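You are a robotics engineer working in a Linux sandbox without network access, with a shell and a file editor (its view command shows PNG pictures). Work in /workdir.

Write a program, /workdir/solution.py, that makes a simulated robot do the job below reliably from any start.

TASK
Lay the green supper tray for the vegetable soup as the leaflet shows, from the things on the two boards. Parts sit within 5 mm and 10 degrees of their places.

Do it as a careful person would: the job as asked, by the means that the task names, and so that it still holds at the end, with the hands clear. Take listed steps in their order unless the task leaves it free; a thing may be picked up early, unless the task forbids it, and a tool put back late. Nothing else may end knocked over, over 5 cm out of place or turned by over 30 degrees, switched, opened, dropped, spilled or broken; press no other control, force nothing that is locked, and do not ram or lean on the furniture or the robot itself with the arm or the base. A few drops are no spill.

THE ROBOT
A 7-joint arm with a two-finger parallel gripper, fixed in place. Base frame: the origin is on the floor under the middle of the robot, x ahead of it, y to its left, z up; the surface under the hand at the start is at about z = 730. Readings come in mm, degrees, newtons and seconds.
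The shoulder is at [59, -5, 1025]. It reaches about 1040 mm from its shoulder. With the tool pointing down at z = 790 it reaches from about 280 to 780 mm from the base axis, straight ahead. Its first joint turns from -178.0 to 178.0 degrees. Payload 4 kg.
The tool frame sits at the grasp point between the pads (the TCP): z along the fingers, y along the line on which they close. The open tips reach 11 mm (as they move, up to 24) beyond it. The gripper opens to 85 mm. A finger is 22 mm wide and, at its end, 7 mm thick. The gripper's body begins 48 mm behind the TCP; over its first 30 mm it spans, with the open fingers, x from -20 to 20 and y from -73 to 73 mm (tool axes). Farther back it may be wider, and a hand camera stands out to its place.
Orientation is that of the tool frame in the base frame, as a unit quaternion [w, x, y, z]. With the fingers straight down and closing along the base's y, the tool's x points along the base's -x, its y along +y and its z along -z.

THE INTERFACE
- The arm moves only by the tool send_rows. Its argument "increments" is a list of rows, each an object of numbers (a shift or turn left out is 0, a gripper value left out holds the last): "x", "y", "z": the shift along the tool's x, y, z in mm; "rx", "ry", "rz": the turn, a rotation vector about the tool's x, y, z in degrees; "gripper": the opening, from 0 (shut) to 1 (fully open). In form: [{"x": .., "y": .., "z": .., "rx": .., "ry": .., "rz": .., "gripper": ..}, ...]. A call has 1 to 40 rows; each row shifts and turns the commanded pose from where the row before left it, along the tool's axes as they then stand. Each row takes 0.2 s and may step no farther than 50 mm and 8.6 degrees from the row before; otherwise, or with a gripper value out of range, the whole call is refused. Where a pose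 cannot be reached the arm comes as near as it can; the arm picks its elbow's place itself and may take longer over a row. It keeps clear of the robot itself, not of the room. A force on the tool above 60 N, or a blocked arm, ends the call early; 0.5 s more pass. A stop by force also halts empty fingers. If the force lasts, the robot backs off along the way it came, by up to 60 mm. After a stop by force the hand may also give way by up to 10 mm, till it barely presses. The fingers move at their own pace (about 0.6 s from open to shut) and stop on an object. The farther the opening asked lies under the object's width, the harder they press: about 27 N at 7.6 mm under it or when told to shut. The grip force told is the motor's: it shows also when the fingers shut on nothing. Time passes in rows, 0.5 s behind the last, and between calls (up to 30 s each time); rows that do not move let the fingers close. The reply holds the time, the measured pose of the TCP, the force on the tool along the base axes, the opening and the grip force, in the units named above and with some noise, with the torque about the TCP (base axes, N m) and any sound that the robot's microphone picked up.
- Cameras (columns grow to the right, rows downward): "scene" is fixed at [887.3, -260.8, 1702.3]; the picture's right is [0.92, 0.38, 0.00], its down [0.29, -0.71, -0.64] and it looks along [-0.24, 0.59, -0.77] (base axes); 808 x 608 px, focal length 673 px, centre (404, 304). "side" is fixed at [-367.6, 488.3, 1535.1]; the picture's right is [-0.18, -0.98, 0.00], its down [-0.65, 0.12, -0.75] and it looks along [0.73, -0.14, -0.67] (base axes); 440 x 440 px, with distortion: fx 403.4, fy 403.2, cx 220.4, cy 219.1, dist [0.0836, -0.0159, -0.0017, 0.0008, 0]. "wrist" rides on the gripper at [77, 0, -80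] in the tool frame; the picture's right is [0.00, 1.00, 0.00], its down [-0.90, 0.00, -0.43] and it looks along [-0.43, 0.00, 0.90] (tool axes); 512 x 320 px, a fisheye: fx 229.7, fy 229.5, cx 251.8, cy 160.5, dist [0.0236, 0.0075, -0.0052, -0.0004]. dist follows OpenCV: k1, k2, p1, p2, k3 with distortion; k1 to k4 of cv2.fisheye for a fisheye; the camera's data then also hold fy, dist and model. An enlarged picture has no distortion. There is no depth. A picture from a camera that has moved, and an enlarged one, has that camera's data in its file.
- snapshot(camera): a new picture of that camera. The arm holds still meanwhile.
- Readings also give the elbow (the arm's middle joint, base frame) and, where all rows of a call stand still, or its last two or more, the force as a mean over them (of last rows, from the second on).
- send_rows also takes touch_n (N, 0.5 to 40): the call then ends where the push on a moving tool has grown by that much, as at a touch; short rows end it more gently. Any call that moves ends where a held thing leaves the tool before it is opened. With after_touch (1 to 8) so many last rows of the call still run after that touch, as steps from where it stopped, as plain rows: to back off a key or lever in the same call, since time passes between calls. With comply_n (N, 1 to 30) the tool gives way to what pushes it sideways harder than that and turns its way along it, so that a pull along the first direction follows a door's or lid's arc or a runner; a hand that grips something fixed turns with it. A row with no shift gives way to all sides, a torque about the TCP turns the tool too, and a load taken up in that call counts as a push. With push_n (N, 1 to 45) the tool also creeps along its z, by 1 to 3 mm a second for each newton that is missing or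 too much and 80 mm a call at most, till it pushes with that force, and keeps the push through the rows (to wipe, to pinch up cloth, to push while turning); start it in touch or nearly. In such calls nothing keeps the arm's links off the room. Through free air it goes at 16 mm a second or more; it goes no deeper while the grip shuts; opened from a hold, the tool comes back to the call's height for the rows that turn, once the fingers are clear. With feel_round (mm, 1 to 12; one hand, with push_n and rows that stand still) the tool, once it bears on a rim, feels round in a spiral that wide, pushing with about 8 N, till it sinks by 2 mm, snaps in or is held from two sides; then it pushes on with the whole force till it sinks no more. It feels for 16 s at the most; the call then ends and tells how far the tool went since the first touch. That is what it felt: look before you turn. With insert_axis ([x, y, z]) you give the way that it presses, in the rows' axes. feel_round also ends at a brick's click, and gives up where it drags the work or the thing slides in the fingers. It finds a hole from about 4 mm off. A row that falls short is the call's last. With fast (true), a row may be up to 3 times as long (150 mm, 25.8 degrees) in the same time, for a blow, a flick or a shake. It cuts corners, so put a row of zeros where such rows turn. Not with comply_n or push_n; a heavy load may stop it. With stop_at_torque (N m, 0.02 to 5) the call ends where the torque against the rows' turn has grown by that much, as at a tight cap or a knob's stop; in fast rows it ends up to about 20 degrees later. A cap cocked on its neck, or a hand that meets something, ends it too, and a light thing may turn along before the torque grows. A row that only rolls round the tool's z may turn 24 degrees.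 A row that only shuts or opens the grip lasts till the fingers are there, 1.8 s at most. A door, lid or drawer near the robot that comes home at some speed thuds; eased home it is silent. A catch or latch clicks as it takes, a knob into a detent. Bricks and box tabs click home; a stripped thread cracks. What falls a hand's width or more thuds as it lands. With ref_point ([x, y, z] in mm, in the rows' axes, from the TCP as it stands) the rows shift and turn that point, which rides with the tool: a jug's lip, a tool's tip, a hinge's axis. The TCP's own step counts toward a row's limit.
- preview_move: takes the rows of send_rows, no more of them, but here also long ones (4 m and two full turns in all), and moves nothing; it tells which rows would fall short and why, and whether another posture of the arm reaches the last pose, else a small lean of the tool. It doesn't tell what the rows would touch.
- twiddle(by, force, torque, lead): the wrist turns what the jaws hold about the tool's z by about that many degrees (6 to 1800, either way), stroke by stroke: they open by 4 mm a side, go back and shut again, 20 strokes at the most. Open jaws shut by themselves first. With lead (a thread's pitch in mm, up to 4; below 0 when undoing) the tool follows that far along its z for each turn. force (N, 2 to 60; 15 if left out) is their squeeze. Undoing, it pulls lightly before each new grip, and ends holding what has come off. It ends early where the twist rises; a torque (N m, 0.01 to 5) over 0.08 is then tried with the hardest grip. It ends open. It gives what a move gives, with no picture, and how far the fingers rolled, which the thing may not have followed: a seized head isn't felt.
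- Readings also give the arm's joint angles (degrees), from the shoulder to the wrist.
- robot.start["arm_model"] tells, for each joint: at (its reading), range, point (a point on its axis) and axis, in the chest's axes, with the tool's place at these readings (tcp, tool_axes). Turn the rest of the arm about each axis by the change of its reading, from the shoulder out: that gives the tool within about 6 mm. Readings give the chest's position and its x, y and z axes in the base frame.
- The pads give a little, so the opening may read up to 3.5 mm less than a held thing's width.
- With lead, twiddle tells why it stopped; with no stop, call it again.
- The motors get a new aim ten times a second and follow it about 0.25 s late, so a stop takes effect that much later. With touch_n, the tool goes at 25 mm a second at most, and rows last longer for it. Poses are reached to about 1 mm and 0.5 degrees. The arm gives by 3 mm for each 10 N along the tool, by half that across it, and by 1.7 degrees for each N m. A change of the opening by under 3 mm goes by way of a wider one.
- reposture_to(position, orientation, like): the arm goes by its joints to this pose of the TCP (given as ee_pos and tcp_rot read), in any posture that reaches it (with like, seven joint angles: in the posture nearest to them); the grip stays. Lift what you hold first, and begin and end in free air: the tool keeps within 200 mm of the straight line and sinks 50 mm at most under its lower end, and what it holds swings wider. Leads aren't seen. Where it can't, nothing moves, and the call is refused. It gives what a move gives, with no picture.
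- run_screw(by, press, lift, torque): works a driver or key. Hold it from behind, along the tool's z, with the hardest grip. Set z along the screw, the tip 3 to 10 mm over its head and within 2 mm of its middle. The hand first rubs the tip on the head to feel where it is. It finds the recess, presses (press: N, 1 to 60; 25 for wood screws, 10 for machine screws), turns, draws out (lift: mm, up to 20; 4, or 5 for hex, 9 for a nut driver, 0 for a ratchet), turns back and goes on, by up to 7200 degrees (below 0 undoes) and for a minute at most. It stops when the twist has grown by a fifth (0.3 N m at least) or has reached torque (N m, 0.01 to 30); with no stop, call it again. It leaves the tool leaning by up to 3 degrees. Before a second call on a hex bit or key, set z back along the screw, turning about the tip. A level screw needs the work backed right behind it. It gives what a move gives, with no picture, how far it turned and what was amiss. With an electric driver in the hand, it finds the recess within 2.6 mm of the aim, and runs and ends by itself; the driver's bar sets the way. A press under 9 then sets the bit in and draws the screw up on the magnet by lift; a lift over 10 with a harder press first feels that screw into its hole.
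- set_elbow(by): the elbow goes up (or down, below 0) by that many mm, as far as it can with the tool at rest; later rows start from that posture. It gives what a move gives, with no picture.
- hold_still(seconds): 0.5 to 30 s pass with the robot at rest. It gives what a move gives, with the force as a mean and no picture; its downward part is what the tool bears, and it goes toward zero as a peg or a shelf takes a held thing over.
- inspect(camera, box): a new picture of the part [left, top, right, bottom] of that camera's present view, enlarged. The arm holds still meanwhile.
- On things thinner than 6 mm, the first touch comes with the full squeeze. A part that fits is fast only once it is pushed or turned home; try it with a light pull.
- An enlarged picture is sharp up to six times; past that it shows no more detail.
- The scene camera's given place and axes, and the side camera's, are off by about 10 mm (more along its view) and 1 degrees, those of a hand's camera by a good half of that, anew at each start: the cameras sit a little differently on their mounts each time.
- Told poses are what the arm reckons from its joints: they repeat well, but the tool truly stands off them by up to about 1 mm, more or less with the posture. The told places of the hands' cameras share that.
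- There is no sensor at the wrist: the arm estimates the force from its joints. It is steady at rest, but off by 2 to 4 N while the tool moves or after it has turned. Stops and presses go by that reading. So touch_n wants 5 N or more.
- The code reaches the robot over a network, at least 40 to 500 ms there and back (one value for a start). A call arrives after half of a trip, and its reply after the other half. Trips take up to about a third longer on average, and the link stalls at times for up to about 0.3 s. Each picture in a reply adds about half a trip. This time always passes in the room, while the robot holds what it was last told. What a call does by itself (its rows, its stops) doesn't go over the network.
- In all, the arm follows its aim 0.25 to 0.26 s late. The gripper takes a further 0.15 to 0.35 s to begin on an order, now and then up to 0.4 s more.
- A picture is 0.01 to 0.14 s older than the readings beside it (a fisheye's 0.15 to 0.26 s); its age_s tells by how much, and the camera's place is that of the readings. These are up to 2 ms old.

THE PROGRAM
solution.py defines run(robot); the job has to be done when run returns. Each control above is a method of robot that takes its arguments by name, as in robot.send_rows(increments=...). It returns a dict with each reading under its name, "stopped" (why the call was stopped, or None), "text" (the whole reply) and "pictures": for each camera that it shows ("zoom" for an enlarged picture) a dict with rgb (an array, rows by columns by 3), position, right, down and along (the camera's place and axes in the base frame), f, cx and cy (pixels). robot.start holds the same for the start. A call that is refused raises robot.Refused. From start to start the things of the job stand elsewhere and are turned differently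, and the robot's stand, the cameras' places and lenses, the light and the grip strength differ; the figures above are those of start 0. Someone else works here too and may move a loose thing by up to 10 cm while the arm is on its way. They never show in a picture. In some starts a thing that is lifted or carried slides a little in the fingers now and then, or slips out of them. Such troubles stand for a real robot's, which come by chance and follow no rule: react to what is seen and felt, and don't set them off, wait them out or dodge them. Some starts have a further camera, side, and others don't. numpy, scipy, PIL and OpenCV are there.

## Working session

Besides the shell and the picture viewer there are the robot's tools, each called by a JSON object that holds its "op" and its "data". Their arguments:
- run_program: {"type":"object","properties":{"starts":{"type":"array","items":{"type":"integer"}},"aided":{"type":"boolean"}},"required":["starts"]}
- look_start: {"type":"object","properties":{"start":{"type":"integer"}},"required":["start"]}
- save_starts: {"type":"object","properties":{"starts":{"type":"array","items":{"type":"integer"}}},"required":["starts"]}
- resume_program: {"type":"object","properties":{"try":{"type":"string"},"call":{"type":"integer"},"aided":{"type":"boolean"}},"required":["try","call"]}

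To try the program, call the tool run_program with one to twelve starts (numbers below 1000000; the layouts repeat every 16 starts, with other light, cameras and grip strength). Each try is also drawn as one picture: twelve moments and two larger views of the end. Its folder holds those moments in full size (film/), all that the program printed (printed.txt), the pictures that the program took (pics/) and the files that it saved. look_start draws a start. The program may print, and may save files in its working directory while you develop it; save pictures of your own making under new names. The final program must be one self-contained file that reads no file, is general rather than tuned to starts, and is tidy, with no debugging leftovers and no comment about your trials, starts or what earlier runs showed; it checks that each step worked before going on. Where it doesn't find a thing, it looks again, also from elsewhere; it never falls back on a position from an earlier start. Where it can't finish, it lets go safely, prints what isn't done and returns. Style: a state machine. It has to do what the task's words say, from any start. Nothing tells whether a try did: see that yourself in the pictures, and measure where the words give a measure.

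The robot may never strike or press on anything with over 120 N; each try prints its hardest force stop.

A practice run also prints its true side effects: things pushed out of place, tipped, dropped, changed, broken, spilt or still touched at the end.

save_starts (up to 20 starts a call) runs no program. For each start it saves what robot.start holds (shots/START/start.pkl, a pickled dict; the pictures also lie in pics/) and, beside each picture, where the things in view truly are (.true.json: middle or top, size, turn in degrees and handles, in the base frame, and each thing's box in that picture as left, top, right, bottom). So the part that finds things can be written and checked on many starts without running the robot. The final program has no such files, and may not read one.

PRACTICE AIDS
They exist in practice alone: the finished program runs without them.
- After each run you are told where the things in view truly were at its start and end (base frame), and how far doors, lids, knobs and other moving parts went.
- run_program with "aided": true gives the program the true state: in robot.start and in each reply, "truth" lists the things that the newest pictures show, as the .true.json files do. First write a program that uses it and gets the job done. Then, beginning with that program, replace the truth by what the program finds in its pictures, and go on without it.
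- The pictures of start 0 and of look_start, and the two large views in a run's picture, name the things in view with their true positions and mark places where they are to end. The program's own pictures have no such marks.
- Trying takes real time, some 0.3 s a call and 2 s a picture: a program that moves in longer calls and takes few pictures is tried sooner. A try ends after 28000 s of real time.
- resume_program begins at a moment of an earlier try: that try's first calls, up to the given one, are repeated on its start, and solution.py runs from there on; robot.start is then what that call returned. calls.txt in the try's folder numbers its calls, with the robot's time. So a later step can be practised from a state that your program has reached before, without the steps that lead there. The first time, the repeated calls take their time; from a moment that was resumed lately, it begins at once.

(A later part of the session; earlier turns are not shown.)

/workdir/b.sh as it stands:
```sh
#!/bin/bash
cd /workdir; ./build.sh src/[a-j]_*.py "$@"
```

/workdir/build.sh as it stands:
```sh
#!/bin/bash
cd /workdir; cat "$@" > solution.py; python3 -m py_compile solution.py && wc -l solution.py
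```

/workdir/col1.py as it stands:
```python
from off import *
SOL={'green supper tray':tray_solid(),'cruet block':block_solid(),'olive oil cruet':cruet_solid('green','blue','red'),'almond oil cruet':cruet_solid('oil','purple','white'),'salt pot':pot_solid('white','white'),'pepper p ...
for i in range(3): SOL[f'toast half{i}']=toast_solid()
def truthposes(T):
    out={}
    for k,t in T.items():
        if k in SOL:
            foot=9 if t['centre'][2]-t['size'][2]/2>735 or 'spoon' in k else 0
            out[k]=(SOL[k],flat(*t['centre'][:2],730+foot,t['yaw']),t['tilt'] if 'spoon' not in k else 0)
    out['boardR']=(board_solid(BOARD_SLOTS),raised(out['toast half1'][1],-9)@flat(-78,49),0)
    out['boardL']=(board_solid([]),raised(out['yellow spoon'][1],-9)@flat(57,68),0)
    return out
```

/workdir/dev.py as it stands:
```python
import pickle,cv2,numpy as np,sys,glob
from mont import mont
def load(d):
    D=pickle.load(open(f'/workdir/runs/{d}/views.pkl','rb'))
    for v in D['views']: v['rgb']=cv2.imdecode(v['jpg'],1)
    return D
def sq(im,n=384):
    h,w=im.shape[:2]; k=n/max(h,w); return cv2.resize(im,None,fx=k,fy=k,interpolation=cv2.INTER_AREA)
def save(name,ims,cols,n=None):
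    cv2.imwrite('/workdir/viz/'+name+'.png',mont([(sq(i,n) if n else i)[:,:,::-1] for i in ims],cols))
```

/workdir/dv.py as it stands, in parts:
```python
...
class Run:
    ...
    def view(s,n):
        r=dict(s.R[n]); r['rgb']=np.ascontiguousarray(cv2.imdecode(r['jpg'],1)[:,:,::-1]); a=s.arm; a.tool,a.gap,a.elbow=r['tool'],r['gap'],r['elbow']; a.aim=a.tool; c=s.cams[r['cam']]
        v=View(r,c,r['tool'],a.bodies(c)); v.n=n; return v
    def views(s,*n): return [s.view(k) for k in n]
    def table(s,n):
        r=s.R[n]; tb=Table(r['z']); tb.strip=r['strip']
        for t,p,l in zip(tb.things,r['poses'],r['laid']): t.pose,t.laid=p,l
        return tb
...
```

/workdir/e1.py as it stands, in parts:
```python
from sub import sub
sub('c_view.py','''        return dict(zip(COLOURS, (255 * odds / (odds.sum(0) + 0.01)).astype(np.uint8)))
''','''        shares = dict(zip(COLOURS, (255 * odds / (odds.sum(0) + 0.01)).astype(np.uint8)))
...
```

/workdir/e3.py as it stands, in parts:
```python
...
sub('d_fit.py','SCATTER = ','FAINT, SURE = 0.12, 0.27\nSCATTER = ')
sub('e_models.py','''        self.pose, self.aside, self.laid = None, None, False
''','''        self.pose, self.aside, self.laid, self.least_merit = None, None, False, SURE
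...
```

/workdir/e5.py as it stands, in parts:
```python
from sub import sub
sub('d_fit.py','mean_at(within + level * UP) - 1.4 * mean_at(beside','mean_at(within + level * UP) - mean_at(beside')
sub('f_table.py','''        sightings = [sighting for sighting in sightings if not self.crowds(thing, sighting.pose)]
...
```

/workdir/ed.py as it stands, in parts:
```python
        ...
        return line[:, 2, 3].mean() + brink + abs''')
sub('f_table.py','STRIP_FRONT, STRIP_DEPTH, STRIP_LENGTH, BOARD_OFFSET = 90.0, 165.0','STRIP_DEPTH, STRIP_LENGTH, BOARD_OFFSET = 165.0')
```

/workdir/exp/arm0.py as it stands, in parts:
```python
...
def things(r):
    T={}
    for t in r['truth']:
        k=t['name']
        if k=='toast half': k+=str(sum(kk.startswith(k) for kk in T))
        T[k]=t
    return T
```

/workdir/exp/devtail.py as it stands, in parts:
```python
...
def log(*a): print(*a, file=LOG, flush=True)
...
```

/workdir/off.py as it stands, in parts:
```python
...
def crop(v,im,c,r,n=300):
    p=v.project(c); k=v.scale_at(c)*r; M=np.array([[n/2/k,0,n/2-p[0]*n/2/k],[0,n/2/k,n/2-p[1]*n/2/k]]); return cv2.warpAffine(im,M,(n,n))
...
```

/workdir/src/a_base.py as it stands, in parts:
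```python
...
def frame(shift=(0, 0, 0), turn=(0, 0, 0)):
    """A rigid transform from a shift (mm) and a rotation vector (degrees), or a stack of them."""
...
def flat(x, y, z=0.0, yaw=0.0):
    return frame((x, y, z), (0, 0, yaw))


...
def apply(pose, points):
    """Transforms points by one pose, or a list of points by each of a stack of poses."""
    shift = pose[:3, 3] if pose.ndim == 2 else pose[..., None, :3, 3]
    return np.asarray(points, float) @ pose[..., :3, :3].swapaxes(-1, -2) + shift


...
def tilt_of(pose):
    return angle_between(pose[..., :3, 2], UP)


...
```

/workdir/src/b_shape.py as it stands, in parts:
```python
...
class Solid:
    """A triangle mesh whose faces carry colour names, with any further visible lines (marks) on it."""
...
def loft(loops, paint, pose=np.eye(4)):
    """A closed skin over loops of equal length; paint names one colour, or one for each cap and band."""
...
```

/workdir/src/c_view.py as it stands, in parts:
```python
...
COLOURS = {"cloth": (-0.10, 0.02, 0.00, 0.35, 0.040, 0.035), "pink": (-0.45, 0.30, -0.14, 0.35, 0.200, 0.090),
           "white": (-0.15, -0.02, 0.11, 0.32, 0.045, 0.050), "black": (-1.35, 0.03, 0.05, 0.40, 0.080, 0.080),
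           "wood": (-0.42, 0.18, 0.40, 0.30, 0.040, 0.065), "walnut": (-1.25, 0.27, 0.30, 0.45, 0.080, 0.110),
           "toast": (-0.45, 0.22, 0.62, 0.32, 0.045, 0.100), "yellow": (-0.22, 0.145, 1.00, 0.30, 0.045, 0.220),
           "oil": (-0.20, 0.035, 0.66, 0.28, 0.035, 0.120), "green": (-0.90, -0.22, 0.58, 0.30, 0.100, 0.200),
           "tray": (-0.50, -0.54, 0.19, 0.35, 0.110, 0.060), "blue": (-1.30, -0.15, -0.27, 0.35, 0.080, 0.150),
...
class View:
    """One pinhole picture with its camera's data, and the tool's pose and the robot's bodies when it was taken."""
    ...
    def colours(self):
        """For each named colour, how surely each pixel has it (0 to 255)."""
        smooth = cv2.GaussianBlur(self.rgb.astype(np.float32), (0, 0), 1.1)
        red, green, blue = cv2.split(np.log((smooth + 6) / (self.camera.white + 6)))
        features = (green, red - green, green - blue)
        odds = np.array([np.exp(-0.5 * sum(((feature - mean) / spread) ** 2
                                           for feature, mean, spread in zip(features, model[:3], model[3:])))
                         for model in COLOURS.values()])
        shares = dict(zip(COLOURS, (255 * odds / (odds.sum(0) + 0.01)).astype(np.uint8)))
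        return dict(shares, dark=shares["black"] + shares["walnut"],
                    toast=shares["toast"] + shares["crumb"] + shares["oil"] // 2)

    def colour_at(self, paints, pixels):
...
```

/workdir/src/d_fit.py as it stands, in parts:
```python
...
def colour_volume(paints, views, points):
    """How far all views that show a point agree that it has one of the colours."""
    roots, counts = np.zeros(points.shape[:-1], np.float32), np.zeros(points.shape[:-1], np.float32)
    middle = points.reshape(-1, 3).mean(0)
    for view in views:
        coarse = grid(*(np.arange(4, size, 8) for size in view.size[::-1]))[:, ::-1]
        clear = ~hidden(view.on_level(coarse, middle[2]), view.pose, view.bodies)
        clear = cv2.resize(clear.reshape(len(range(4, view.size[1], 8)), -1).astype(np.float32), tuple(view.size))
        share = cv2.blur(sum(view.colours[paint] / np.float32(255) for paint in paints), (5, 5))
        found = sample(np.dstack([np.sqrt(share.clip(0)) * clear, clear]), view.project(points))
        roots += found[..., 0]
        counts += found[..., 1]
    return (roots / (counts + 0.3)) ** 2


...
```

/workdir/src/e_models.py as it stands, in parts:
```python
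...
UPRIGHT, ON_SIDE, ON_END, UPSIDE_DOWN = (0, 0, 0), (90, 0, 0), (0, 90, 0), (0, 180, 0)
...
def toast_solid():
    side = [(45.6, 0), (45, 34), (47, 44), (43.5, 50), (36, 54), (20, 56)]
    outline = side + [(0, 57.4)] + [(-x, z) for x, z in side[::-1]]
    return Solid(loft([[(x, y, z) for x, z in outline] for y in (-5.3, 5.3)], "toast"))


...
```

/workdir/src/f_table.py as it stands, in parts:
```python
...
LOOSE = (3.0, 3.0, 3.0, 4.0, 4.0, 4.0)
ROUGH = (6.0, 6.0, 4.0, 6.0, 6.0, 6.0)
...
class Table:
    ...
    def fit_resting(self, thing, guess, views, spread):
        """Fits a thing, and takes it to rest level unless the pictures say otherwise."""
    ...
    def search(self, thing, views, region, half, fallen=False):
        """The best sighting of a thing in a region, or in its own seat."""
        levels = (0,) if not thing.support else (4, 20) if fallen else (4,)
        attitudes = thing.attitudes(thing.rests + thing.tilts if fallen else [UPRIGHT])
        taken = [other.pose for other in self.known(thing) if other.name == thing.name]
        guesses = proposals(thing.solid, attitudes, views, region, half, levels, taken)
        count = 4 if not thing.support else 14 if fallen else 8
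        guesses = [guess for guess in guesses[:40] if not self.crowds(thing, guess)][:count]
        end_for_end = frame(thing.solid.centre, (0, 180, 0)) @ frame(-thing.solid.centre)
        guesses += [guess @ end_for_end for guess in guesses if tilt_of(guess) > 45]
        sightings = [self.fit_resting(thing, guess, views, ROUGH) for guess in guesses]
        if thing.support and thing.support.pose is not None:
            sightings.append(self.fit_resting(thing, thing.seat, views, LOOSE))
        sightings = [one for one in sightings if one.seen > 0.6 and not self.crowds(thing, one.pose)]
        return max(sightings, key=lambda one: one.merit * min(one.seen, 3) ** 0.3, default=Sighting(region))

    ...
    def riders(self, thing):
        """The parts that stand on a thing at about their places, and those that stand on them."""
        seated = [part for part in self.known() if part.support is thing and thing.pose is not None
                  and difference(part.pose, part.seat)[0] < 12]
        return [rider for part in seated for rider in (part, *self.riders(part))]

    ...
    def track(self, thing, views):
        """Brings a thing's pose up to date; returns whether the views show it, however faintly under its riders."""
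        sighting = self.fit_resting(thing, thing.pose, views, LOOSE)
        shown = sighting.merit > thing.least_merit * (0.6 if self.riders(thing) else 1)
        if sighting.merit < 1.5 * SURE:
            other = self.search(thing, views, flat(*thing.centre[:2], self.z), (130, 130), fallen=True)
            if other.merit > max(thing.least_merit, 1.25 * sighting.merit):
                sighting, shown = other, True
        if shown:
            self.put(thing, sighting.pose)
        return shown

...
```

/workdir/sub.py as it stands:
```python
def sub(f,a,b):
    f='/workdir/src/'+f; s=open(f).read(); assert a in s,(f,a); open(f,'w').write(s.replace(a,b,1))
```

```bash
cd /workdir && cat off.py | head -40; grep -v '^    f \|      fit' runs/027_start102/log.txt | head -60; echo ------; grep -v '^    f \|      fit' runs/026_start102/log.txt | head -40
```

```text
# offline access to survey datasets
from dev import *
import os,time,types,tr as TR
for f in sorted(glob.glob('/workdir/src/[a-i]_*.py')):
    if '0.py' not in f: exec(compile(open(f).read(),f,'exec'))
class FakeRobot:
    def __init__(s,start): s.start=start
def survey(s,recal=False):
    d=os.path.basename(glob.glob(f'/workdir/runs/0[01]?_start{s}')[0]); D=load(d); arm=Arm(FakeRobot(D['start']))
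    cams={n:Camera(n,p,arm.tool) for n,p in D['start']['pictures'].items()}; V=[]
    for v in D['views']:
        arm.tool,arm.gap,arm.elbow=v['tool'],v['gap'],v['elbow']; c=cams[v['cam']]; V.append(View(v,c,v['tool'],arm.bodies(c)))
    T=TR.truth(s%16); f=f'/workdir/runs/{d}/cal.pkl'
    if recal or not os.path.exists(f):
        t=time.time(); z,sc=calibrate(V,np.array(T['green supper tray']['centre']),730.)
        print(s,len(V),'z',round(z,2),'scatter',round(sc,2),'wrist',np.round(np.r_[cams['wrist'].correction[:3,3],rotation_of(cams['wrist'].correction)],1),round(time.time()-t,1),flush=True)
        pickle.dump(dict(z=z,cams={k:c.correction for k,c in cams.items()},own=[v.own for v in V]),open(f,'wb'))
    C=pickle.load(open(f,'rb'))
    for k in cams: cams[k].correction=C['cams'][k]
    for v,o in zip(V,C['own']): v.own=o
    for c in cams.values(): c.white=cloth_white([v.rgb for v in V if v.camera is c])
    return V,T,C['z'],arm
def draw(v,solid,pose,bodies=(),im=None,col=(0,255,255),n=400):
    im=v.rgb.copy() if im is None else im
    for p in v.project(contour(solid,pose,v,list(bodies),n)[0]): cv2.circle(im,(int(round(p[0]*4)),int(round(p[1]*4))),3,col,-1,cv2.LINE_AA,2)
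    return im
def crop(v,im,c,r,n=300):
    p=v.project(c); k=v.scale_at(c)*r; M=np.array([[n/2/k,0,n/2-p[0]*n/2/k],[0,n/2/k,n/2-p[1]*n/2/k]]); return cv2.warpAffine(im,M,(n,n))
if __name__=='__main__':
    for s in range(16,32): survey(s,True)
SEARCH toast t525.2
    pic 0 wrist
    pic 1 scene
    pic 2 side
    pic 3 wrist
    pic 4 wrist
      search toast sup 0.40 fill 0.63 seen 5.0 [187.7   2.6  44.5] tilt 9
  => search CHOOSE cpu 1.6  
CHOOSE toast t536.5
  => choose INSPECT cpu 0.0  
INSPECT toast t536.5
    pic 5 wrist
    pic 6 scene
    pic 7 side
      search toast sup 0.33 fill 0.65 seen 3.0 [188.1   4.5  38. ] tilt 0
  => inspect APPROACH cpu 1.6 cost 0.1 lean 8 strain 0.0 at [182.6   1.6  16.5] tilt 8 grip [ 0.  0. 36.] TRUE err [-0.1  1.   5. ] yaw 0.4 tilt 171
APPROACH toast t540.8
    pic 8 wrist
  => approach GRASP cpu 0.2  TRUE err [0.4 0.2 6. ] yaw 0.4 tilt 171
GRASP toast t546.2
  => grasp LIFT cpu 0.0  
LIFT toast t551.2
    pic 9 wrist
    pic 10 scene
    pic 11 side
  => lift CARRY cpu 0.4 hold change [-1.2  0.2 -0.4] [ 0.5 -0.5 -0.1] support  TRUE err [ 0.8 -0.1  6.7] yaw 0.4 tilt 171
CARRY toast t553.3
  => carry ALIGN cpu 0.0  
ALIGN toast t556.1
    pic 12 wrist
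    pic 13 scene
    pic 14 side
  => align ALIGN cpu 0.7 hold change [-1.6  0.2  0.6] [ 0.1 -0.2  0.1] support TRUE err [-0.2 -1.1 -1. ] yaw -0.3 tilt 0 TRUE err [ 0.2 -0.6  5.5] yaw -0.1 tilt 177
ALIGN toast t559.4
    pic 15 wrist
    pic 16 scene
    pic 17 side
  => align LOWER cpu 0.7 hold change [-1.5  0.3  0.4] [ 0.1 -0.3  0.1] support TRUE err [ 0.1 -0.7 -1. ] yaw -0.2 tilt 0 TRUE err [-0.6 -0.   4.8] yaw -0.2 tilt 178
LOWER toast t562.2
  => lower ALIGN cpu 0.0  
ALIGN toast t567.0
    pic 18 wrist
    pic 19 scene
    pic 20 side
  => align LOWER cpu 0.7 hold change [-1.5  0.4  0.6] [ 0.1 -0.3  0.1] support TRUE err [-0.2 -0.5 -1. ] yaw -0.1 tilt 0 TRUE err [0.4 0.6 5.2] yaw -0.2 tilt 177
LOWER toast t569.8
  => lower ALIGN cpu 0.0  
ALIGN toast t574.4
    pic 21 wrist
    pic 22 scene
    pic 23 side
  => align LOWER cpu 0.7 hold change [-1.6  0.2  0.6] [ 0.1 -0.3  0.1] support TRUE err [ 0.1 -0.8 -1. ] yaw -0.1 tilt 0 TRUE err [0.  0.1 5.9] yaw -0.2 tilt 177
LOWER toast t576.4
  => lower ALIGN cpu 0.0  
ALIGN toast t581.0
    pic 24 wrist
    pic 25 scene
    pic 26 side
  => align LOWER cpu 0.7 hold change [-1.7  0.   0.7] [ 0.1 -0.4  0.1] support TRUE err [-0.1 -1.  -1. ] yaw -0.1 tilt 0 TRUE err [-0.3  0.5  5.7] yaw -0.3 tilt 178
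LOWER toast t583.1
------
SEARCH toast t525.2
    pic 0 wrist
    pic 1 scene
    pic 2 side
    pic 3 wrist
    pic 4 wrist
      search toast sup 0.38 fill 0.53 seen 5.0 [187.7   2.7  39.9] tilt 170
  => search CHOOSE cpu 1.6  
CHOOSE toast t536.6
  => choose INSPECT cpu 0.0  
INSPECT toast t536.6
    pic 5 wrist
    pic 6 scene
    pic 7 side
      search toast sup 0.23 fill 0.54 seen 3.0 [185.2   4.8  37.9] tilt 0
  => inspect APPROACH cpu 39.2 cost 5.1 lean 37 strain 0.0 at [192.5   3.9  68.1] tilt 170 grip [-24.   0.  20.] ASIDE [-245.1   38.1   55.4] 90 TRUE err [ 0.8  0.3 -0. ] yaw 0.4 tilt 171
APPROACH toast t564.0
    pic 8 wrist
  => approach INSPECT cpu 0.1  TRUE err [ 0.8  0.3 -0. ] yaw 0.4 tilt 171
INSPECT toast t588.6
    pic 9 wrist
    pic 10 scene
    pic 11 side
      search toast sup 0.28 fill 0.51 seen 3.0 [186.    2.9  44.7] tilt 8
  => inspect APPROACH cpu 40.1 cost 5.1 lean 37 strain 0.0 at [192.3   3.3  68.4] tilt 170 grip [-24.   0.  20.] ASIDE [-245.1   38.1   55.4] 90 TRUE err [ 0.3 -0.1  0.2] yaw 0.4 tilt 171
APPROACH toast t609.4
    pic 12 wrist
  => approach INSPECT cpu 0.1  TRUE err [ 0.3 -0.1  0.2] yaw 0.4 tilt 171
INSPECT toast t634.9
    pic 13 wrist
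    pic 14 scene
    pic 15 side
      search toast sup 0.25 fill 0.54 seen 3.0 [186.2   4.2  38. ] tilt 0
  => inspect APPROACH cpu 42.1 cost 5.1 lean 37 strain 0.0 at [192.5   3.7  68.1] tilt 170 grip [-24.   0.  20.] ASIDE [-245.1   38.1   55.4] 90 TRUE err [ 0.7  0.1 -0. ] yaw 0.4 tilt 171
APPROACH toast t657.2
    pic 16 wrist
  => approach INSPECT cpu 0.1  TRUE err [ 0.7  0.1 -0. ] yaw 0.4 tilt 171
INSPECT toast t683.7
    pic 17 wrist
    pic 18 scene
```

```bash
cd /workdir && cat > t7.py <<'EOF'
from dv import *
import functools,sys
R6=Run('026_start102'); R7=Run('027_start102')
def variant(k):
    def colours(self):
        smooth = cv2.GaussianBlur(self.rgb.astype(np.float32), (0, 0), 1.1)
        red, green, blue = cv2.split(np.log((smooth + 6) / (self.camera.white + 6)))
        features = (green, red - green, green - blue)
        odds = np.array([np.exp(-0.5 * sum(((feature - mean) / spread) ** 2 for feature, mean, spread in zip(features, model[:3], model[3:]))) for model in COLOURS.values()])
        s = dict(zip(COLOURS, (255 * odds / (odds.sum(0) + 0.01)).astype(np.uint8)))
        return dict(s, dark=s["black"] + s["walnut"], toast=s["toast"] + s["crumb"] + (s["oil"] // 2 if k==1 else 0), cut=s["crumb"]+s["oil"])
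    p=functools.cached_property(colours); p.__set_name__(View,'colours'); View.colours=p
tb6=R6.table(8); k=R6.R[8]['part']; P=tb6.things[k].pose
flip=frame(tb6.things[k].solid.centre,(0,180,0))@frame(-tb6.things[k].solid.centre)
for var in (0,1,2):
    variant(var)
    for R,groups in ((R6,[(0,1,2,3,4),(5,6,7),(8,)]),(R7,[(0,1,2,3,4),(5,6,7),(8,)])):
        for g in groups:
            V=R.views(*g); tb=R.table(g[-1]); t=tb.things[k]
            if var==2:
                t.solid.paint[t.solid.normals[:,2]<-0.9]='cut'
            a=tb.fit_resting(t,P,V,LOOSE); b=tb.fit_resting(t,P@flip,V,ROUGH)
            s=tb.search(t,V,flat(*apply(P,t.solid.centre)[:2],tb.z),(130,130),fallen=True) if len(g)>1 else a
            print(var,R.d[-12:],g,f'inv {a.support:.2f} {a.fill:.2f} m {a.merit:.2f} | up {b.support:.2f} {b.fill:.2f} m {b.merit:.2f} | search {s.merit:.2f} tilt {tilt_of(s.pose):.0f}')
ims=[]
for n in (0,3,4,5,8):
    v=R7.view(n); ims.append(crop(v,v.rgb,apply(P,t.solid.centre),70,300))
v=R6.view(8); ims.append(crop(v,v.rgb,apply(P,t.solid.centre),70,300))
save('t',ims,3,400)
EOF
python t7.py
```

```text
0 026_start102 (0, 1, 2, 3, 4) inv 0.38 0.53 m 0.38 | up 0.34 0.51 m 0.34 | search 0.38 tilt 170
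0 026_start102 (5, 6, 7) inv 0.33 0.52 m 0.33 | up 0.29 0.51 m 0.29 | search 0.23 tilt 0
0 026_start102 (8,) inv 0.32 0.13 m 0.08 | up 0.20 0.19 m 0.07 | search 0.08 tilt 169
0 027_start102 (0, 1, 2, 3, 4) inv 0.38 0.53 m 0.38 | up 0.34 0.52 m 0.34 | search 0.39 tilt 170
0 027_start102 (5, 6, 7) inv 0.35 0.54 m 0.35 | up 0.31 0.52 m 0.31 | search 0.25 tilt 0
0 027_start102 (8,) inv 0.32 0.24 m 0.15 | up 0.22 0.31 m 0.14 | search 0.15 tilt 172
1 026_start102 (0, 1, 2, 3, 4) inv 0.45 0.65 m 0.45 | up 0.40 0.64 m 0.40 | search 0.40 tilt 10
1 026_start102 (5, 6, 7) inv 0.43 0.64 m 0.43 | up 0.38 0.64 m 0.38 | search 0.31 tilt 0
1 026_start102 (8,) inv 0.45 0.36 m 0.32 | up 0.46 0.37 m 0.34 | search 0.32 tilt 169
1 027_start102 (0, 1, 2, 3, 4) inv 0.46 0.65 m 0.46 | up 0.40 0.64 m 0.40 | search 0.40 tilt 9
1 027_start102 (5, 6, 7) inv 0.43 0.65 m 0.43 | up 0.38 0.63 m 0.38 | search 0.33 tilt 0
1 027_start102 (8,) inv 0.47 0.52 m 0.47 | up 0.35 0.52 m 0.35 | search 0.47 tilt 171
2 026_start102 (0, 1, 2, 3, 4) inv 0.49 0.75 m 0.49 | up 0.34 0.51 m 0.34 | search 0.34 tilt 9
2 026_start102 (5, 6, 7) inv 0.50 0.72 m 0.50 | up 0.29 0.51 m 0.29 | search 0.24 tilt 0
2 026_start102 (8,) inv 0.55 0.55 m 0.55 | up 0.20 0.19 m 0.07 | search 0.55 tilt 168
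2 027_start102 (0, 1, 2, 3, 4) inv 0.50 0.74 m 0.50 | up 0.34 0.52 m 0.34 | search 0.34 tilt 9
2 027_start102 (5, 6, 7) inv 0.48 0.72 m 0.48 | up 0.31 0.52 m 0.31 | search 0.39 tilt 173
2 027_start102 (8,) inv 0.58 0.70 m 0.58 | up 0.22 0.31 m 0.14 | search 0.58 tilt 171
```

```bash
cd /workdir && cp -r src src_bak_0850 && python - <<'EOF'
from sub import sub
sub('c_view.py','''        return dict(shares, dark=shares["black"] + shares["walnut"],
                    toast=shares["toast"] + shares["crumb"] + shares["oil"] // 2)
''','''        return dict(shares, dark=shares["black"] + shares["walnut"], toast=shares["toast"] + shares["crumb"],
                    cut=shares["crumb"] + shares["oil"])
''')
sub('e_models.py','''    return Solid(loft([[(x, y, z) for x, z in outline] for y in (-5.3, 5.3)], "toast"))
''','''    vertices, faces, paint = loft([[(x, y, z) for x, z in outline] for y in (-5.3, 5.3)], "toast")
    return Solid((vertices, faces, np.where(vertices[faces, 2].max(1) > 0, paint, "cut")))
''')
sub('d_fit.py','np.sqrt(share.clip(0))','np.sqrt(share.clip(0, 1))')
sub('f_table.py','''        guesses += [guess @ end_for_end for guess in guesses if tilt_of(guess) > 45]
''','''        flips = fallen and UPSIDE_DOWN in thing.rests
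        guesses += [guess @ end_for_end for guess in guesses if flips or tilt_of(guess) > 45]
''')
EOF
cat > t7.py <<'EOF'
from dv import *
R6=Run('026_start102'); R7=Run('027_start102')
tb6=R6.table(8); k=R6.R[8]['part']; P=tb6.things[k].pose
flip=frame(tb6.things[k].solid.centre,(0,180,0))@frame(-tb6.things[k].solid.centre)
for R,groups in ((R6,[(0,1,2,3,4),(5,6,7),(8,)]),(R7,[(0,1,2,3,4),(5,6,7),(8,)])):
    for g in groups:
        V=R.views(*g); tb=R.table(g[-1]); t=tb.things[k]
        a=tb.fit_resting(t,P,V,LOOSE); b=tb.fit_resting(t,P@flip,V,ROUGH)
        s=tb.search(t,V,flat(*apply(P,t.solid.centre)[:2],tb.z),(130,130),fallen=True) if len(g)>1 else a
        print(R.d[-12:],g,f'inv {a.support:.2f} {a.fill:.2f} m {a.merit:.2f} | up {b.support:.2f} {b.fill:.2f} m {b.merit:.2f} | search {s.merit:.2f} tilt {tilt_of(s.pose):.0f}')
EOF
python t7.py; cat det4.py; nproc
```

```text
026_start102 (0, 1, 2, 3, 4) inv 0.47 0.75 m 0.47 | up 0.34 0.51 m 0.34 | search 0.46 tilt 170
026_start102 (5, 6, 7) inv 0.47 0.72 m 0.47 | up 0.29 0.51 m 0.29 | search 0.36 tilt 171
026_start102 (8,) inv 0.55 0.55 m 0.55 | up 0.20 0.19 m 0.07 | search 0.55 tilt 168
027_start102 (0, 1, 2, 3, 4) inv 0.48 0.74 m 0.48 | up 0.34 0.52 m 0.34 | search 0.48 tilt 170
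027_start102 (5, 6, 7) inv 0.43 0.72 m 0.43 | up 0.31 0.52 m 0.31 | search 0.35 tilt 173
027_start102 (8,) inv 0.57 0.70 m 0.57 | up 0.22 0.31 m 0.14 | search 0.57 tilt 171
from col1 import *
NAME={'tray':'green supper tray','saucer':'yellow saucer','bowl':'yellow bowl','spoon':'yellow spoon'}
def err(t,pose,P):
    ks=[k for k in P if k.startswith({'toast':'toast half'}.get(t.name,NAME.get(t.name,t.name)))]
    c=lambda p: apply(p,t.solid.centre); k=min(ks,key=lambda k:np.linalg.norm(c(P[k][1])-c(pose)))
    return c(pose)-c(P[k][1]),wrap(bearing(pose[:3,0])-bearing(P[k][1][:3,0]),t.period or .01),P[k][2]
if __name__=='__main__':
  for s in map(int,sys.argv[1:]):
    V,T,z,arm=survey(s); P=truthposes(T); F=P['green supper tray'][1]; tb=Table(z); t0=time.time(); tb.strip=flat(*F[:2,3],z,bearing(F[:3,0]))@flat(12,-15,0,4)
    ok=tb.take_stock(V)
    print(s,ok,np.round(apply(inverse(F),tb.strip[:3,3])[:2]),round(bearing(tb.strip[:3,0])),' '.join('--' if t.pose is None else f"{np.hypot(*err(t,t.pose,P)[0][:2]):.0f},{abs(err(t,t.pose,P)[1]):.0f}" for t in tb.things),[round(apply(inverse(F),b.centre)[0]) for b in tb.boards if b.pose is not None],round(time.time()-t0),flush=True)
    pickle.dump([t.pose for t in tb.things],open(f'/tmp/poses{s}.pkl','wb'))
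2
```

```bash
cd /workdir && (python det4.py 16 17 18 19 20 21 22 23 > /tmp/d4a.txt 2>&1 & python det4.py 24 25 26 27 28 29 30 31 > /tmp/d4b.txt 2>&1; wait; cat /tmp/d4a.txt /tmp/d4b.txt)
for d in runs/019_* runs/020_* runs/021_*; do echo -n "$d: "; awk '/^REVIEW/{r=1} r&&/fit toast rack 1.5/{printf "%s/%s ", $7,$9} /=> review/{r=0}' $d/log.txt; echo; done
```

```text
16 True [ -0. -14.] -44 2,0 3,0 1,0 1,0 1,0 0,0 1,0 1,0 1,0 1,0 1,0 1,0 1,0 1,0 1,0 [-328, 327] 49
17 True [-15.  13.] -88 1,0 2,0 1,0 0,0 1,0 0,0 1,0 0,0 1,0 1,0 1,0 1,0 1,0 0,0 0,0 [-378, 334] 46
18 True [-10.   0.] -91 1,0 1,0 1,0 1,0 1,0 0,0 1,0 2,0 1,0 1,0 0,0 0,0 1,0 1,0 0,0 [-363, 332] 48
19 True [ 5. -8.] -46 1,0 2,0 1,0 0,0 1,0 1,0 0,0 1,0 1,0 1,0 1,0 1,0 1,0 0,0 1,0 [-322, 336] 51
20 True [2. 1.] -45 0,0 2,0 1,0 1,0 0,0 1,0 1,0 1,0 0,0 0,0 1,0 1,0 0,0 1,0 0,0 [-325, 330] 46
21 True [-5.  9.] -48 3,1 4,0 2,0 2,0 3,0 4,0 3,0 2,0 2,0 2,0 2,0 2,0 3,1 2,1 3,0 [-346, 329] 48
22 True [-5.  0.] -44 1,0 2,0 1,0 0,0 0,0 1,0 1,0 1,0 1,0 0,0 0,0 0,0 1,0 1,0 1,0 [-337, 322] 45
23 True [-6. 14.] -46 2,0 3,0 2,0 2,1 2,0 1,0 1,0 1,0 2,0 1,0 1,0 1,0 1,0 2,0 1,0 [-345, 325] 45
24 True [  1. -17.] -44 1,0 2,0 0,0 0,0 1,0 1,0 0,0 1,0 2,0 1,0 1,0 0,0 1,0 0,0 0,0 [-336, 339] 48
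25 True [ 0. -1.] -44 1,0 2,0 1,0 2,0 1,0 2,0 2,0 1,0 2,0 2,0 1,0 1,0 2,0 1,0 0,0 [-344, 347] 52
26 True [-5. 10.] -91 1,0 2,0 0,0 0,0 1,0 1,0 0,0 1,0 0,0 0,0 0,0 0,0 0,0 1,0 1,0 [-339, 324] 44
27 True [-1.  4.] -44 1,0 3,0 1,0 1,0 1,0 2,0 2,0 1,0 0,0 1,0 0,0 2,0 1,0 1,0 1,0 [-334, 332] 51
28 True [-8.  7.] -44 2,0 2,0 0,0 1,0 1,0 1,0 2,0 1,0 1,0 1,0 1,0 0,0 0,0 1,0 1,0 [-346, 324] 46
29 True [-4. 20.] -91 2,0 3,0 1,0 1,0 0,0 1,0 1,0 1,0 1,0 2,0 1,0 1,0 2,0 1,0 1,0 [-330, 319] 50
30 True [0. 2.] -44 1,0 3,0 1,0 0,0 0,0 0,0 0,0 0,0 2,0 1,0 1,0 1,0 1,0 1,0 1,0 [-327, 328] 48
31 True [ 6. -0.] -48 2,0 3,0 1,0 1,0 1,0 1,0 0,0 2,0 1,0 1,0 0,0 1,0 0,0 1,0 2,0 [-337, 354] 44
runs/019_start45: 0.38/0.65 0.40/0.65 0.37/0.61 0.37/0.59 0.40/0.52 
runs/019_start46: 0.40/0.52 0.43/0.50 0.42/0.49 
runs/019_start47: 0.33/0.54 0.37/0.50 0.37/0.40 
runs/019_start51: 0.34/0.53 0.36/0.47 0.34/0.35 
runs/020_start48: 0.37/0.42 0.38/0.41 0.37/0.39 
runs/020_start49: 0.33/0.38 0.33/0.39 0.35/0.43 
runs/020_start50: 0.40/0.45 0.41/0.43 0.39/0.41 
runs/020_start52: 0.35/0.41 0.35/0.38 0.35/0.36 
runs/020_start53: 0.38/0.57 0.38/0.51 0.43/0.56 
runs/020_start54: 0.33/0.30 0.34/0.29 0.33/0.34 
runs/020_start55: 0.32/0.46 0.35/0.47 0.32/0.51 
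runs/020_start56: 0.36/0.58 0.38/0.52 0.38/0.46 
runs/020_start57: 0.44/0.44 0.45/0.42 0.46/0.38 
runs/020_start58: 0.34/0.44 0.34/0.45 0.34/0.58 
runs/020_start59: 0.37/0.55 0.38/0.49 0.37/0.43 
runs/020_start60: 0.39/0.45 0.41/0.40 0.45/0.50 
runs/021_start101: 0.34/0.42 0.35/0.38 0.34/0.37 
runs/021_start102: 0.37/0.54 0.38/0.55 0.39/0.57 
runs/021_start103: 0.36/0.34 0.37/0.34 0.38/0.29 
runs/021_start104: 0.37/0.47 0.40/0.43 0.41/0.43 
runs/021_start105: 0.40/0.40 0.43/0.37 0.42/0.34 
runs/021_start106: 0.32/0.38 0.32/0.40 0.32/0.35 
runs/021_start107: 
runs/021_start108: 0.38/0.42 0.38/0.44 0.40/0.42 
```

```bash
cd /workdir && grep -n 'cut' src/*.py | grep -v cuts | head; python - <<'EOF'
from sub import sub
sub('f_table.py','thing.least_merit * (0.6 if self.riders(thing) else 1)','thing.least_merit * (0.5 if self.riders(thing) else 1)')
EOF
cat mkres.py; cat exp/resume2.py | head -30; cat exp/drop2.py
```

```text
src/c_view.py:72:                    cut=shares["crumb"] + shares["oil"])
src/e_models.py:58:    return Solid((vertices, faces, np.where(vertices[faces, 2].max(1) > 0, paint, "cut")))
# usage: mkres.py run:time ... -> exp/resume2.py restores the table as known at the first picture after the LOST state at that time
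from dv import *
import sys
S={}
for a in sys.argv[1:]:
    d,t=a.split(':'); r=Run(d); L=open(r.d+'/log.txt').read().split('\n'); i=next(i for i,l in enumerate(L) if l.startswith('LOST') and l.endswith('t'+t))
    n=next(int(l.split()[1]) for l in L[i:] if l.startswith('    pic')); R=r.R[n]
    S[float(t)]=dict(z=float(R['z']),strip=R['strip'].tolist(),poses=[None if p is None else p.tolist() for p in R['poses']],laid=[bool(x) for x in R['laid']],part=R['part'],cams={k:(c.correction.tolist(),np.array(c.white).tolist()) for k,c in r.cams.items()})
open('exp/resume2.py','w').write(open('exp/resume.py').read()+f'''
SAVED = {S!r}
def restore(s):
    DEV.update(job=s, state='survey'); t = s.robot.start['time']; D = SAVED[min(SAVED, key=lambda k: abs(k - t))]; s.table.z, s.table.strip = D['z'], np.array(D['strip'])
    for q, p, l in zip(s.table.things, D['poses'], D['laid']): q.pose, q.laid = None if p is None else np.array(p), l
    for c in [s.eyes.wrist, *s.eyes.fixed]: c.correction, c.white = np.array(D['cams'][c.name][0]), np.array(D['cams'][c.name][1], np.float32)
    s.part = s.table.things[D['part']]
    return s.seek(s.part)
Job.survey = restore
''')

# ======== resumed tries: the start needs pictures and the arm's model
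_run = run
class Shim:
    def __init__(s, robot):
        s.__dict__['r'] = robot; st = dict(robot.start); st['pictures'] = {}
        st.setdefault('arm_model', {'point': [[60.0, 0.0, -128.4], [59.4, -5.3, 0.0], [131.8, -20.0, 197.1], [201.5, -23.1, 395.7], [350.8, 104.3, 325.3], [428.3, 166.6, 288.8], [428.4, 166.7, 121.4]]})
        for c in ('scene', 'wrist', 'side'):
            try: st['pictures'].update(robot.snapshot(camera=c)['pictures'])
            except robot.Refused: pass
        s.__dict__['start'] = st
    def __getattr__(s, k): return getattr(s.r, k)
def run(robot): _run(Shim(robot))

SAVED = {523.9: {'z': 730.1211491668408, 'strip': [[0.7183713369637964, 0.6956598466411925, 0.0, 478.86925696970656], [-0.6956598466411925, 0.7183713369637964, -0.0, 282.7681130551982], [-0.0, 0.0, 0.9999999999999999, 730.1211491668408], [0.0, 0.0, 0.0, 1.0]], 'poses': [[[0.7287511450582959, 0.6847688990053437, 0.0036501412620047395, 482.6362240561683], [-0.6847686084577608, 0.728758964051112, -0.0015248560497662413, 279.2744298378586], [-0.00370424716307886, -0.001388261560341022, 0.9999921756107871, 729.3319468931074], [0.0, 0.0, 0.0, 1.0]], [[0.6119783541192362, 0.7908743240905576, 0.0005455124326263959, 240.33512807548823], [-0.7908734666266366, 0.6119762778477105, 0.0020482035122609, 513.2625718476252], [0.0012860309003208936, -0.0016848875230138323, 0.9999977536367557, 729.5282662105967], [0.0, 0.0, 0.0, 1.0]], [[0.7068244024987016, 0.7073874812937986, 0.0014884022202150357, 713.405391377827], [-0.7073883031220141, 0.7068251461635728, 3.683750032809252e-05, 55.141164307070866], [-0.0010259817302794303, -0.0010789159650799022, 0.9999988916503006, 729.6736680961585], [0.0, 0.0, 0.0, 1.0]], [[0.7275612292307845, 0.6860416044419124, -0.0012548685021827027, 529.8983832952333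], [-0.6860363150230273, 0.7275452617337259, -0.005662737715152912, 329.1857852487364], [-0.0029719000347753098, 0.0049808737759240605, 0.9999831792118369, 732.8847972855858], [0.0, 0.0, 0.0, 1.0]], [[0.7275617836348439, 0.6860409569562537, -0.0012870014118541565, 512.3095791842115], [-0.6860338559152801, 0.7275424598054221, -0.006286311978474141, 344.7671951908955], [-0.0033763193124845396, 0.005456606896686443, 0.9999794127426208, 739.740224600034], [0.0, 0.0, 0.0, 1.0]], [[0.7275597921438692, 0.6860442133205313, 0.00029364091061187216, 546.2766285230828], [-0.6860313013379253, 0.7275485979133874, -0.0058387720333589015, 310.98587245220943], [-0.004219293799189307, 0.00404660891093292, 0.9999829111120647, 739.3047650549506], [0.0, 0.0, 0.0, 1.0]], [[0.7275533959565734, 0.6860482918337093, -0.0019486672644786597, 478.33375200299326], [-0.6860486516335599, 0.7275403824301298, -0.004715880108289168, 378.53621707565793], [-0.0018175873659564763, 0.0047679351369878786, 0.9999869815006077, 739.4599931141814], [0.0, 0.0, 0.0, 1.0]], [[0.7275602222974964, 0.686042941710702, -0.0010977519505224746, 583.1716050715188], [-0.6860406280006073, 0.7275510246075755, -0.004214655976497685, 280.02507953919417], [-0.002092764428047474, 0.0038195184766934556, 0.9999905157628527, 739.1459885537087], [0.0, 0.0, 0.0, 1.0]], [[0.7287319145477038, 0.6847974454596224, 0.001501802787980907, 400.53201585201657], [-0.6847990689767587, 0.728729565867137, 0.0018587521779420534, 311.65539212724485], [0.00017846064949384333, -0.00238296518429745, 0.9999971448102873, 733.1674907637063], [0.0, 0.0, 0.0, 1.0]], [[0.728732521783396, 0.6847974855612393, 0.0011469368843778016, 400.2651931136745], [-0.6847976634978461, 0.7287331989417728, -0.0002912524365377456, 312.34322531083143], [-0.0010352599209415797,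 -0.000573174576047706, 0.9999992998536555, 737.3985976847806], [0.0, 0.0, 0.0, 1.0]], [[0.7307092465011814, 0.6826870195707696, -0.0015589699340173382, 533.048366352838], [-0.6826879143308368, 0.7307100712576537, -5.821723334036345e-05, 189.04951631407192], [0.00109941088205756, 0.001106829803466299, 0.999998783111009, 732.6266062676809], [0.0, 0.0, 0.0, 1.0]], [[0.7161135668107586, 0.6979825229628056, -0.0013255444348467696, 691.9773635605634], [-0.697982358258408, 0.7161146504121273, 0.0006595643622762713, 42.148074442552925], [0.0014096061872039796, 0.00045288364259973276, 0.9999989039528006, 891.9539762141591], [0.0, 0.0, 0.0, 1.0]], [[0.7088505833868881, 0.7053585343857254, 0.0004340521737994663, 759.1431854707193], [-0.70535627622201, 0.7088496481152032, -0.002167939383790712, -8.952138658438843], [-0.0018368522770491, 0.0012305836719501964, 0.9999975558157822, 738.8404877490981], [0.0, 0.0, 0.0, 1.0]], [[0.7104961938162153, 0.7036971355607388, 0.002345202823255073, 733.5581111044936], [-0.7036957355010063, 0.7104998332188286, -0.0015161905272762012, -34.20377269322903], [-0.0027332051457956428, -0.0005730616268795728, 0.9999961005873987, 739.0624475470673], [0.0, 0.0, 0.0, 1.0]], [[0.6108145754139186, 0.7917668838587156, -0.0032796473245202294, 151.07967244248667], [-0.7917725504240785, 0.6108154521181245, -0.0008437112547148106, 514.7486197043091], [0.0013352366322927482, 0.0031120858584474586, 0.9999942660159334, 739.2288765878842], [0.0, 0.0, 0.0, 1.0]]], 'laid': [False, False, False, True, True, True, True, True, True, True, True, False, False, False, False], 'part': 11, 'cams': {'scene': ([[0.9998021794680972, 0.003355356124235681, 0.01960468097476452, -4.9122358237209385], [-0.0032055041728296305, 0.9999654464546434, -0.007670113412713479, 5.513303247854126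], [-0.019629739525544185, 0.007605753220126819, 0.9997783883661988, -15.77871645143955], [0.0, 0.0, 0.0, 1.0]], [225.22061157226562, 197.59703063964844, 204.36390686035156]), 'wrist': ([[0.9999430578421855, 0.010660184145719287, 0.0004914745150935455, -1.3161685061535382], [-0.010655255233722544, 0.9999015652547781, -0.009128271301229632, -6.305657364037226], [-0.0005887351899280617, 0.009122514731365432, 0.9999582156849616, -3.461652915504344], [0.0, 0.0, 0.0, 1.0]], [202.48211669921875, 190.93035888671875, 208.10357666015625]), 'side': ([[0.9998958728071892, -0.003068099012608504, 0.014100720251038229, 6.809031679042854], [0.003214884207522842, 0.9999407617919837, -0.010398914674115587, 7.192265539539117], [-0.014067980049794964, 0.010443164047172054, 0.9998465043505439, 2.3529681965198272], [0.0, 0.0, 0.0, 1.0]], [237.14990234375, 221.25839233398438, 236.48304748535156])}}, 817.6: {'z': 730.0516510304135, 'strip': [[0.6953318371927505, 0.7186888312657671, 0.0, 516.8287464787023], [-0.7186888312657671, 0.6953318371927505, -0.0, 247.93238397249925], [-0.0, 0.0, 0.9999999999999999, 730.0516510304135], [0.0, 0.0, 0.0, 1.0]], 'poses': [[[0.7109164237042032, 0.703275552635672, -0.001155669769559378, 512.9878537896695], [-0.7032738232603085, 0.71091729148044, 0.0015919142387134245, 233.65996435726726], [0.001941139988400756, -0.00031896568016556313, 0.9999980651163483, 729.8482828208007], [0.0, 0.0, 0.0, 1.0]], [[0.8306476221771029, 0.5567983471789426, 0.00035826013220226894, 286.34873658636104], [-0.5567978146905002, 0.830645502456401, 0.0020598069901203967, 494.9202526428646], [0.000849309960083419, -0.0019104522371882354, 0.9999978144200321, 729.8481757226598], [0.0, 0.0, 0.0, 1.0]], [[0.7059924010507941, 0.7082193863267413, 0.0001746124528199822, 751.0926027463577], [-0.7082193005064957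, 0.705992136837673, 0.0007246471320030809, 14.5642112608655], [0.00038993412844580855, -0.0006352592778333183, 0.999999722198474, 729.817039886532], [0.0, 0.0, 0.0, 1.0]], [[0.7085247537398346, 0.7056784387818527, -0.0032579711959094524, 560.3929313822164], [-0.7056843035013505, 0.708525541776756, -0.0011047360633024122, 282.16196716676166], [0.0015287673862575551, 0.0030818319814116756, 0.9999940825734502, 733.4272926945209], [0.0, 0.0, 0.0, 1.0]], [[0.7085092483632954, 0.7056969200007055, -0.002549918664432936, 543.2665821772962], [-0.7056979821810903, 0.7085125168544225, 0.0006094310056850472, 300.50155389745953], [0.002236722874376319, 0.0013676849524490201, 0.9999965632484213, 740.0540775390252], [0.0, 0.0, 0.0, 1.0]], [[0.7085194495671883, 0.7056811111231901, -0.0037893256586333346, 577.4031461494524], [-0.7056866256256296, 0.7085240696516254, -0.00017069683954298436, 263.7234657853886], [0.002564370901496309, 0.002795018468233427, 0.999992805910943, 739.8973813272546], [0.0, 0.0, 0.0, 1.0]], [[0.7085253906120731, 0.7056787355087574, -0.0030484600654078495, 508.8522127349809], [-0.7056814091279361, 0.7085292349078517, 0.0002684997321889227, 333.6328309488923], [0.0023493976292860838, 0.0019610027169988543, 0.999995317388598, 739.7115245239405], [0.0, 0.0, 0.0, 1.0]], [[0.7085364984823922, 0.7056741559496814, 0.00012626565204651707, 612.3367097545754], [-0.7056739832580516, 0.7085364316137994, -0.0005953391473552251, 229.74952579769976], [-0.0005095792648501286, 0.0003327171292482208, 0.9999998148141248, 739.9288398201338], [0.0, 0.0, 0.0, 1.0]], [[0.7109258547621022, 0.703266228027399, -0.0010205620453666272, 431.8855747278785], [-0.7032641028334625, 0.7109263520380535, 0.0018230863149798114, 269.5184117010898], [0.002007659488045214, -0.0005783545455614705, 0.9999978174023177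, 733.3140250783672], [0.0, 0.0, 0.0, 1.0]], [[0.7109249994762517, 0.7032667149235377, 0.001254113370887036, 431.95949922653364], [-0.7032674144011564, 0.7109253917824557, 0.00017652329962363077, 270.0733633356282], [-0.0007674380785037059, -0.0010074718944021218, 0.9999991980192671, 737.4895392080069], [0.0, 0.0, 0.0, 1.0]], [[0.7151384967420873, 0.6989827132934112, -0.0003114393172226069, 561.2469371980854], [-0.6989826169777554, 0.7151385630223736, 0.00036992056286073755, 142.1280408495779], [0.0004812903445186686, -4.6853766256191514e-05, 0.9999998830821575, 733.4799279782586], [0.0, 0.0, 0.0, 1.0]], [[0.7165254787212461, 0.6975394639540714, 0.005471249396179984, 577.4352709984666], [-0.697554526323311, 0.7164632862213433, 0.009901631318885254, 160.6762253742372], [0.0029868292803224192, -0.010911265901834577, 0.9999360095162438, 739.8178849631065], [0.0, 0.0, 0.0, 1.0]], [[0.709197674051689, 0.7050096387555769, 0.000261498384001099, 542.6671150317646], [-0.7050090327254536, 0.7091964614288138, 0.0016256913510369786, 124.98520573410352], [0.0009606743435197143, -0.0013372952476452568, 0.9999986443721942, 739.7402175232768], [0.0, 0.0, 0.0, 1.0]], [[0.7039769619082744, 0.7102225871314628, -0.0005602059333787415, 561.1524156105412], [-0.7102227396097882, 0.7039763287261556, -0.0009943512513999088, 142.3152488859401], [-0.00031183900197607534, 0.001097871365780107, 0.9999993487172386, 739.7932755068424], [0.0, 0.0, 0.0, 1.0]], [[-0.2010052364615021, 0.9795896514014336, 0.0010048792339455734, 434.9745428806331], [-0.9795901630064818, -0.20100503949908374, -0.0002943414795972649, 332.2738027969009], [-8.634807728063268e-05, -0.0010435339912894539, 0.9999994517902593, 910.7525362420939], [0.0, 0.0, 0.0, 1.0]]], 'laid': [False, False, False, True, True, True, True, True, True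, True, True, True, True, True, False], 'part': 14, 'cams': {'scene': ([[0.9999585234060352, -0.00824452386276997, 0.0038703092767925387, -4.221170303567705], [0.008222213650067076, 0.9999496915285496, 0.00574539943355844, 3.3739705586117714], [-0.0039174826501799, -0.005713338624193344, 0.9999760052578516, 15.936626771737746], [0.0, 0.0, 0.0, 1.0]], [194.13522338867188, 163.7606964111328, 164.96139526367188]), 'wrist': ([[0.999943997067569, -0.0028100837883392503, -0.010203242505987274, 3.139865206971451], [0.0028484271423150588, 0.9999889292627249, 0.003745372451937722, 1.2151924562518932], [0.010192604738161654, -0.003774225892991044, 0.9999409312692226, -8.415799557684108], [0.0, 0.0, 0.0, 1.0]], [192.48104858398438, 172.19158935546875, 177.2515411376953]), 'side': ([[0.9999211898123846, 0.00826983914891038, 0.009445841658424716, -0.8155672479667337], [-0.008332143701479085, 0.9999436656667812, 0.006575779362047296, 1.1969936652741797], [-0.009390928895630342, -0.006653965233721468, 0.9999337654070621, 2.3336778199154655], [0.0, 0.0, 0.0, 1.0]], [182.59201049804688, 161.70423889160156, 168.50921630859375])}}}
def restore(s):
    DEV.update(job=s, state='survey'); t = s.robot.start['time']; D = SAVED[min(SAVED, key=lambda k: abs(k - t))]; s.table.z, s.table.strip = D['z'], np.array(D['strip'])
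    for q, p, l in zip(s.table.things, D['poses'], D['laid']): q.pose, q.laid = None if p is None else np.array(p), l
    for c in [s.eyes.wrist, *s.eyes.fixed]: c.correction, c.white = np.array(D['cams'][c.name][0]), np.array(D['cams'][c.name][1], np.float32)
    s.part = s.table.things[D['part']]
    return s.seek(s.part)
Job.survey = restore

# ======== practice: lets go of some parts while they move
DROPS = None
_carry = Job.carry
def carry(s):
    global DROPS
    if DROPS is None:
        rng = np.random.default_rng(int(s.robot.start['pictures']['scene']['rgb'].sum()) % 100000)
        w = np.array([1, 2, 2, 2, 2, 1, 1, 1, 1, 1, 1, 1.5]); DROPS = {int(k): rng.uniform(.15, .9) for k in rng.choice(12, 4, replace=False, p=w / w.sum())}
    k = s.table.things.index(s.part) - 3
    if k not in DROPS: return _carry(s)
    share = DROPS.pop(k); poses = route(s.arm, s.table, s.goal_tool(s.part.sunk + HOVER), s.part); n = max(int(share * len(poses)) - 2, 1)
    line = [s.arm.aim] + poses[:n + 2]; rows = []
    for i, (a, b) in enumerate(zip(line, line[1:])):
        c = inverse(a) @ b; rows.append(dict(zip(('x', 'y', 'z', 'rx', 'ry', 'rz'), map(float, [*c[:3, 3], *rotation_of(c)])), gripper=0 if i < n else min((s.plan.grip.opening + 6) / 85, 1)))
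    s.arm.note(s.robot.send_rows(increments=rows[:40])); s.arm.aim = s.arm.tool.copy(); s.lost_hold()
    log('DROP', s.part.name, round(share, 2), apply(inverse(s.table.strip), s.part.pose[:3, 3])); print('drop', s.part.name, round(share, 2), end='; ')
    s.arm.move(s.arm.aim @ frame((0, 0, -70))); s.arm.set_gap(0)
    return State.LOST
Job.carry = carry
_give_up = Job.give_up
def give_up(s):
    _give_up(s); p = s.sought or s.part; print('gave up', s.trouble); log('SKIP', s.trouble)
    if p not in s.table.parts or s.tries['skip',] > 3: return State.END
    s.tries['skip',] += 1; s.sought = None
    for q in [p] + [q for q in s.table.parts if q.support is p]: s.table.parts.remove(q)
    return State.CHOOSE
Job.give_up = give_up
```

```bash
cd /workdir && ./b.sh exp/devtail.py exp/resume2.py && python -c "import solution" && echo ok
```

```text
1889 solution.py
ok
```

{"op": "resume_program", "data": {"try": "021_start102", "call": 375, "aided": true}}

```text
start 102: the program ran to its end; ended at 681 s after 88 calls; force stops 0; side effects: none; picture: runs/028_start102/film.png
truly, at the start (base frame, mm): green supper tray middle [482.0, 279.0, 738.0], turned -43.0 degrees; cruet block middle [745.0, 122.0, 752.0], turned -45.0 degrees; olive oil cruet middle [793.0, 302.0, 788.0], turned 5.0 degrees; salt pot middle [634.0, 65.0, 769.0], turned 15.0 degrees; pepper pot middle [611.0, -20.0, 760.0], turned -15.0 degrees; almond oil cruet middle [839.0, -86.0, 788.0], turned 46.0 degrees; yellow saucer middle [206.0, 658.0, 749.0], turned -32.0 degrees; yellow bowl middle [405.0, 603.0, 757.0], turned -165.0 degrees; toast rack middle [219.0, 418.0, 754.0], turned 136.0 degrees; toast half middle [708.0, -60.0, 768.0], turned -45.0 degrees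; toast half middle [734.0, -35.0, 768.0], turned -45.0 degrees; toast half middle [759.0, -10.0, 768.0], turned -45.0 degrees; yellow spoon middle [150.0, 515.0, 750.0], turned -52.0 degrees; beech board middle [713.0, 55.0, 742.0], turned -45.0 degrees
truly, at the end (base frame, mm): green supper tray middle [482.0, 279.0, 738.0], turned -43.0 degrees; cruet block middle [530.0, 330.0, 747.0], turned -43.0 degrees; olive oil cruet middle [478.0, 380.0, 798.0], turned 86.0 degrees; salt pot middle [512.0, 346.0, 770.0], turned 46.0 degrees; pepper pot middle [547.0, 312.0, 770.0], turned 25.0 degrees; almond oil cruet middle [583.0, 280.0, 798.0], turned -135.0 degrees; yellow saucer middle [400.0, 312.0, 744.0], turned -20.0 degrees; yellow bowl middle [399.0, 313.0, 765.0], turned 156.0 degrees; toast rack middle [533.0, 190.0, 749.0], turned 137.0 degrees; toast half middle [304.0, 483.0, 786.0], turned -7.0 degrees; toast half middle [734.0, -35.0, 768.0], turned -45.0 degrees; toast half middle [759.0, -10.0, 768.0], turned -45.0 degrees; yellow spoon middle [150.0, 515.0, 750.0], turned -52.0 degrees; beech board middle [240.0, 513.0, 734.0], turned -52.0 degrees; tumbler middle [353.0, 778.0, 776.0], turned -45.0 degrees; tumbler middle [233.0, 827.0, 776.0], turned -45.0 degrees
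Not done, as the toast could not be put in its place: toast, toast, toast, spoon.
real 201 {'search': 1, 'inspect': 9, 'grasp': 1, 'release': 1}
```

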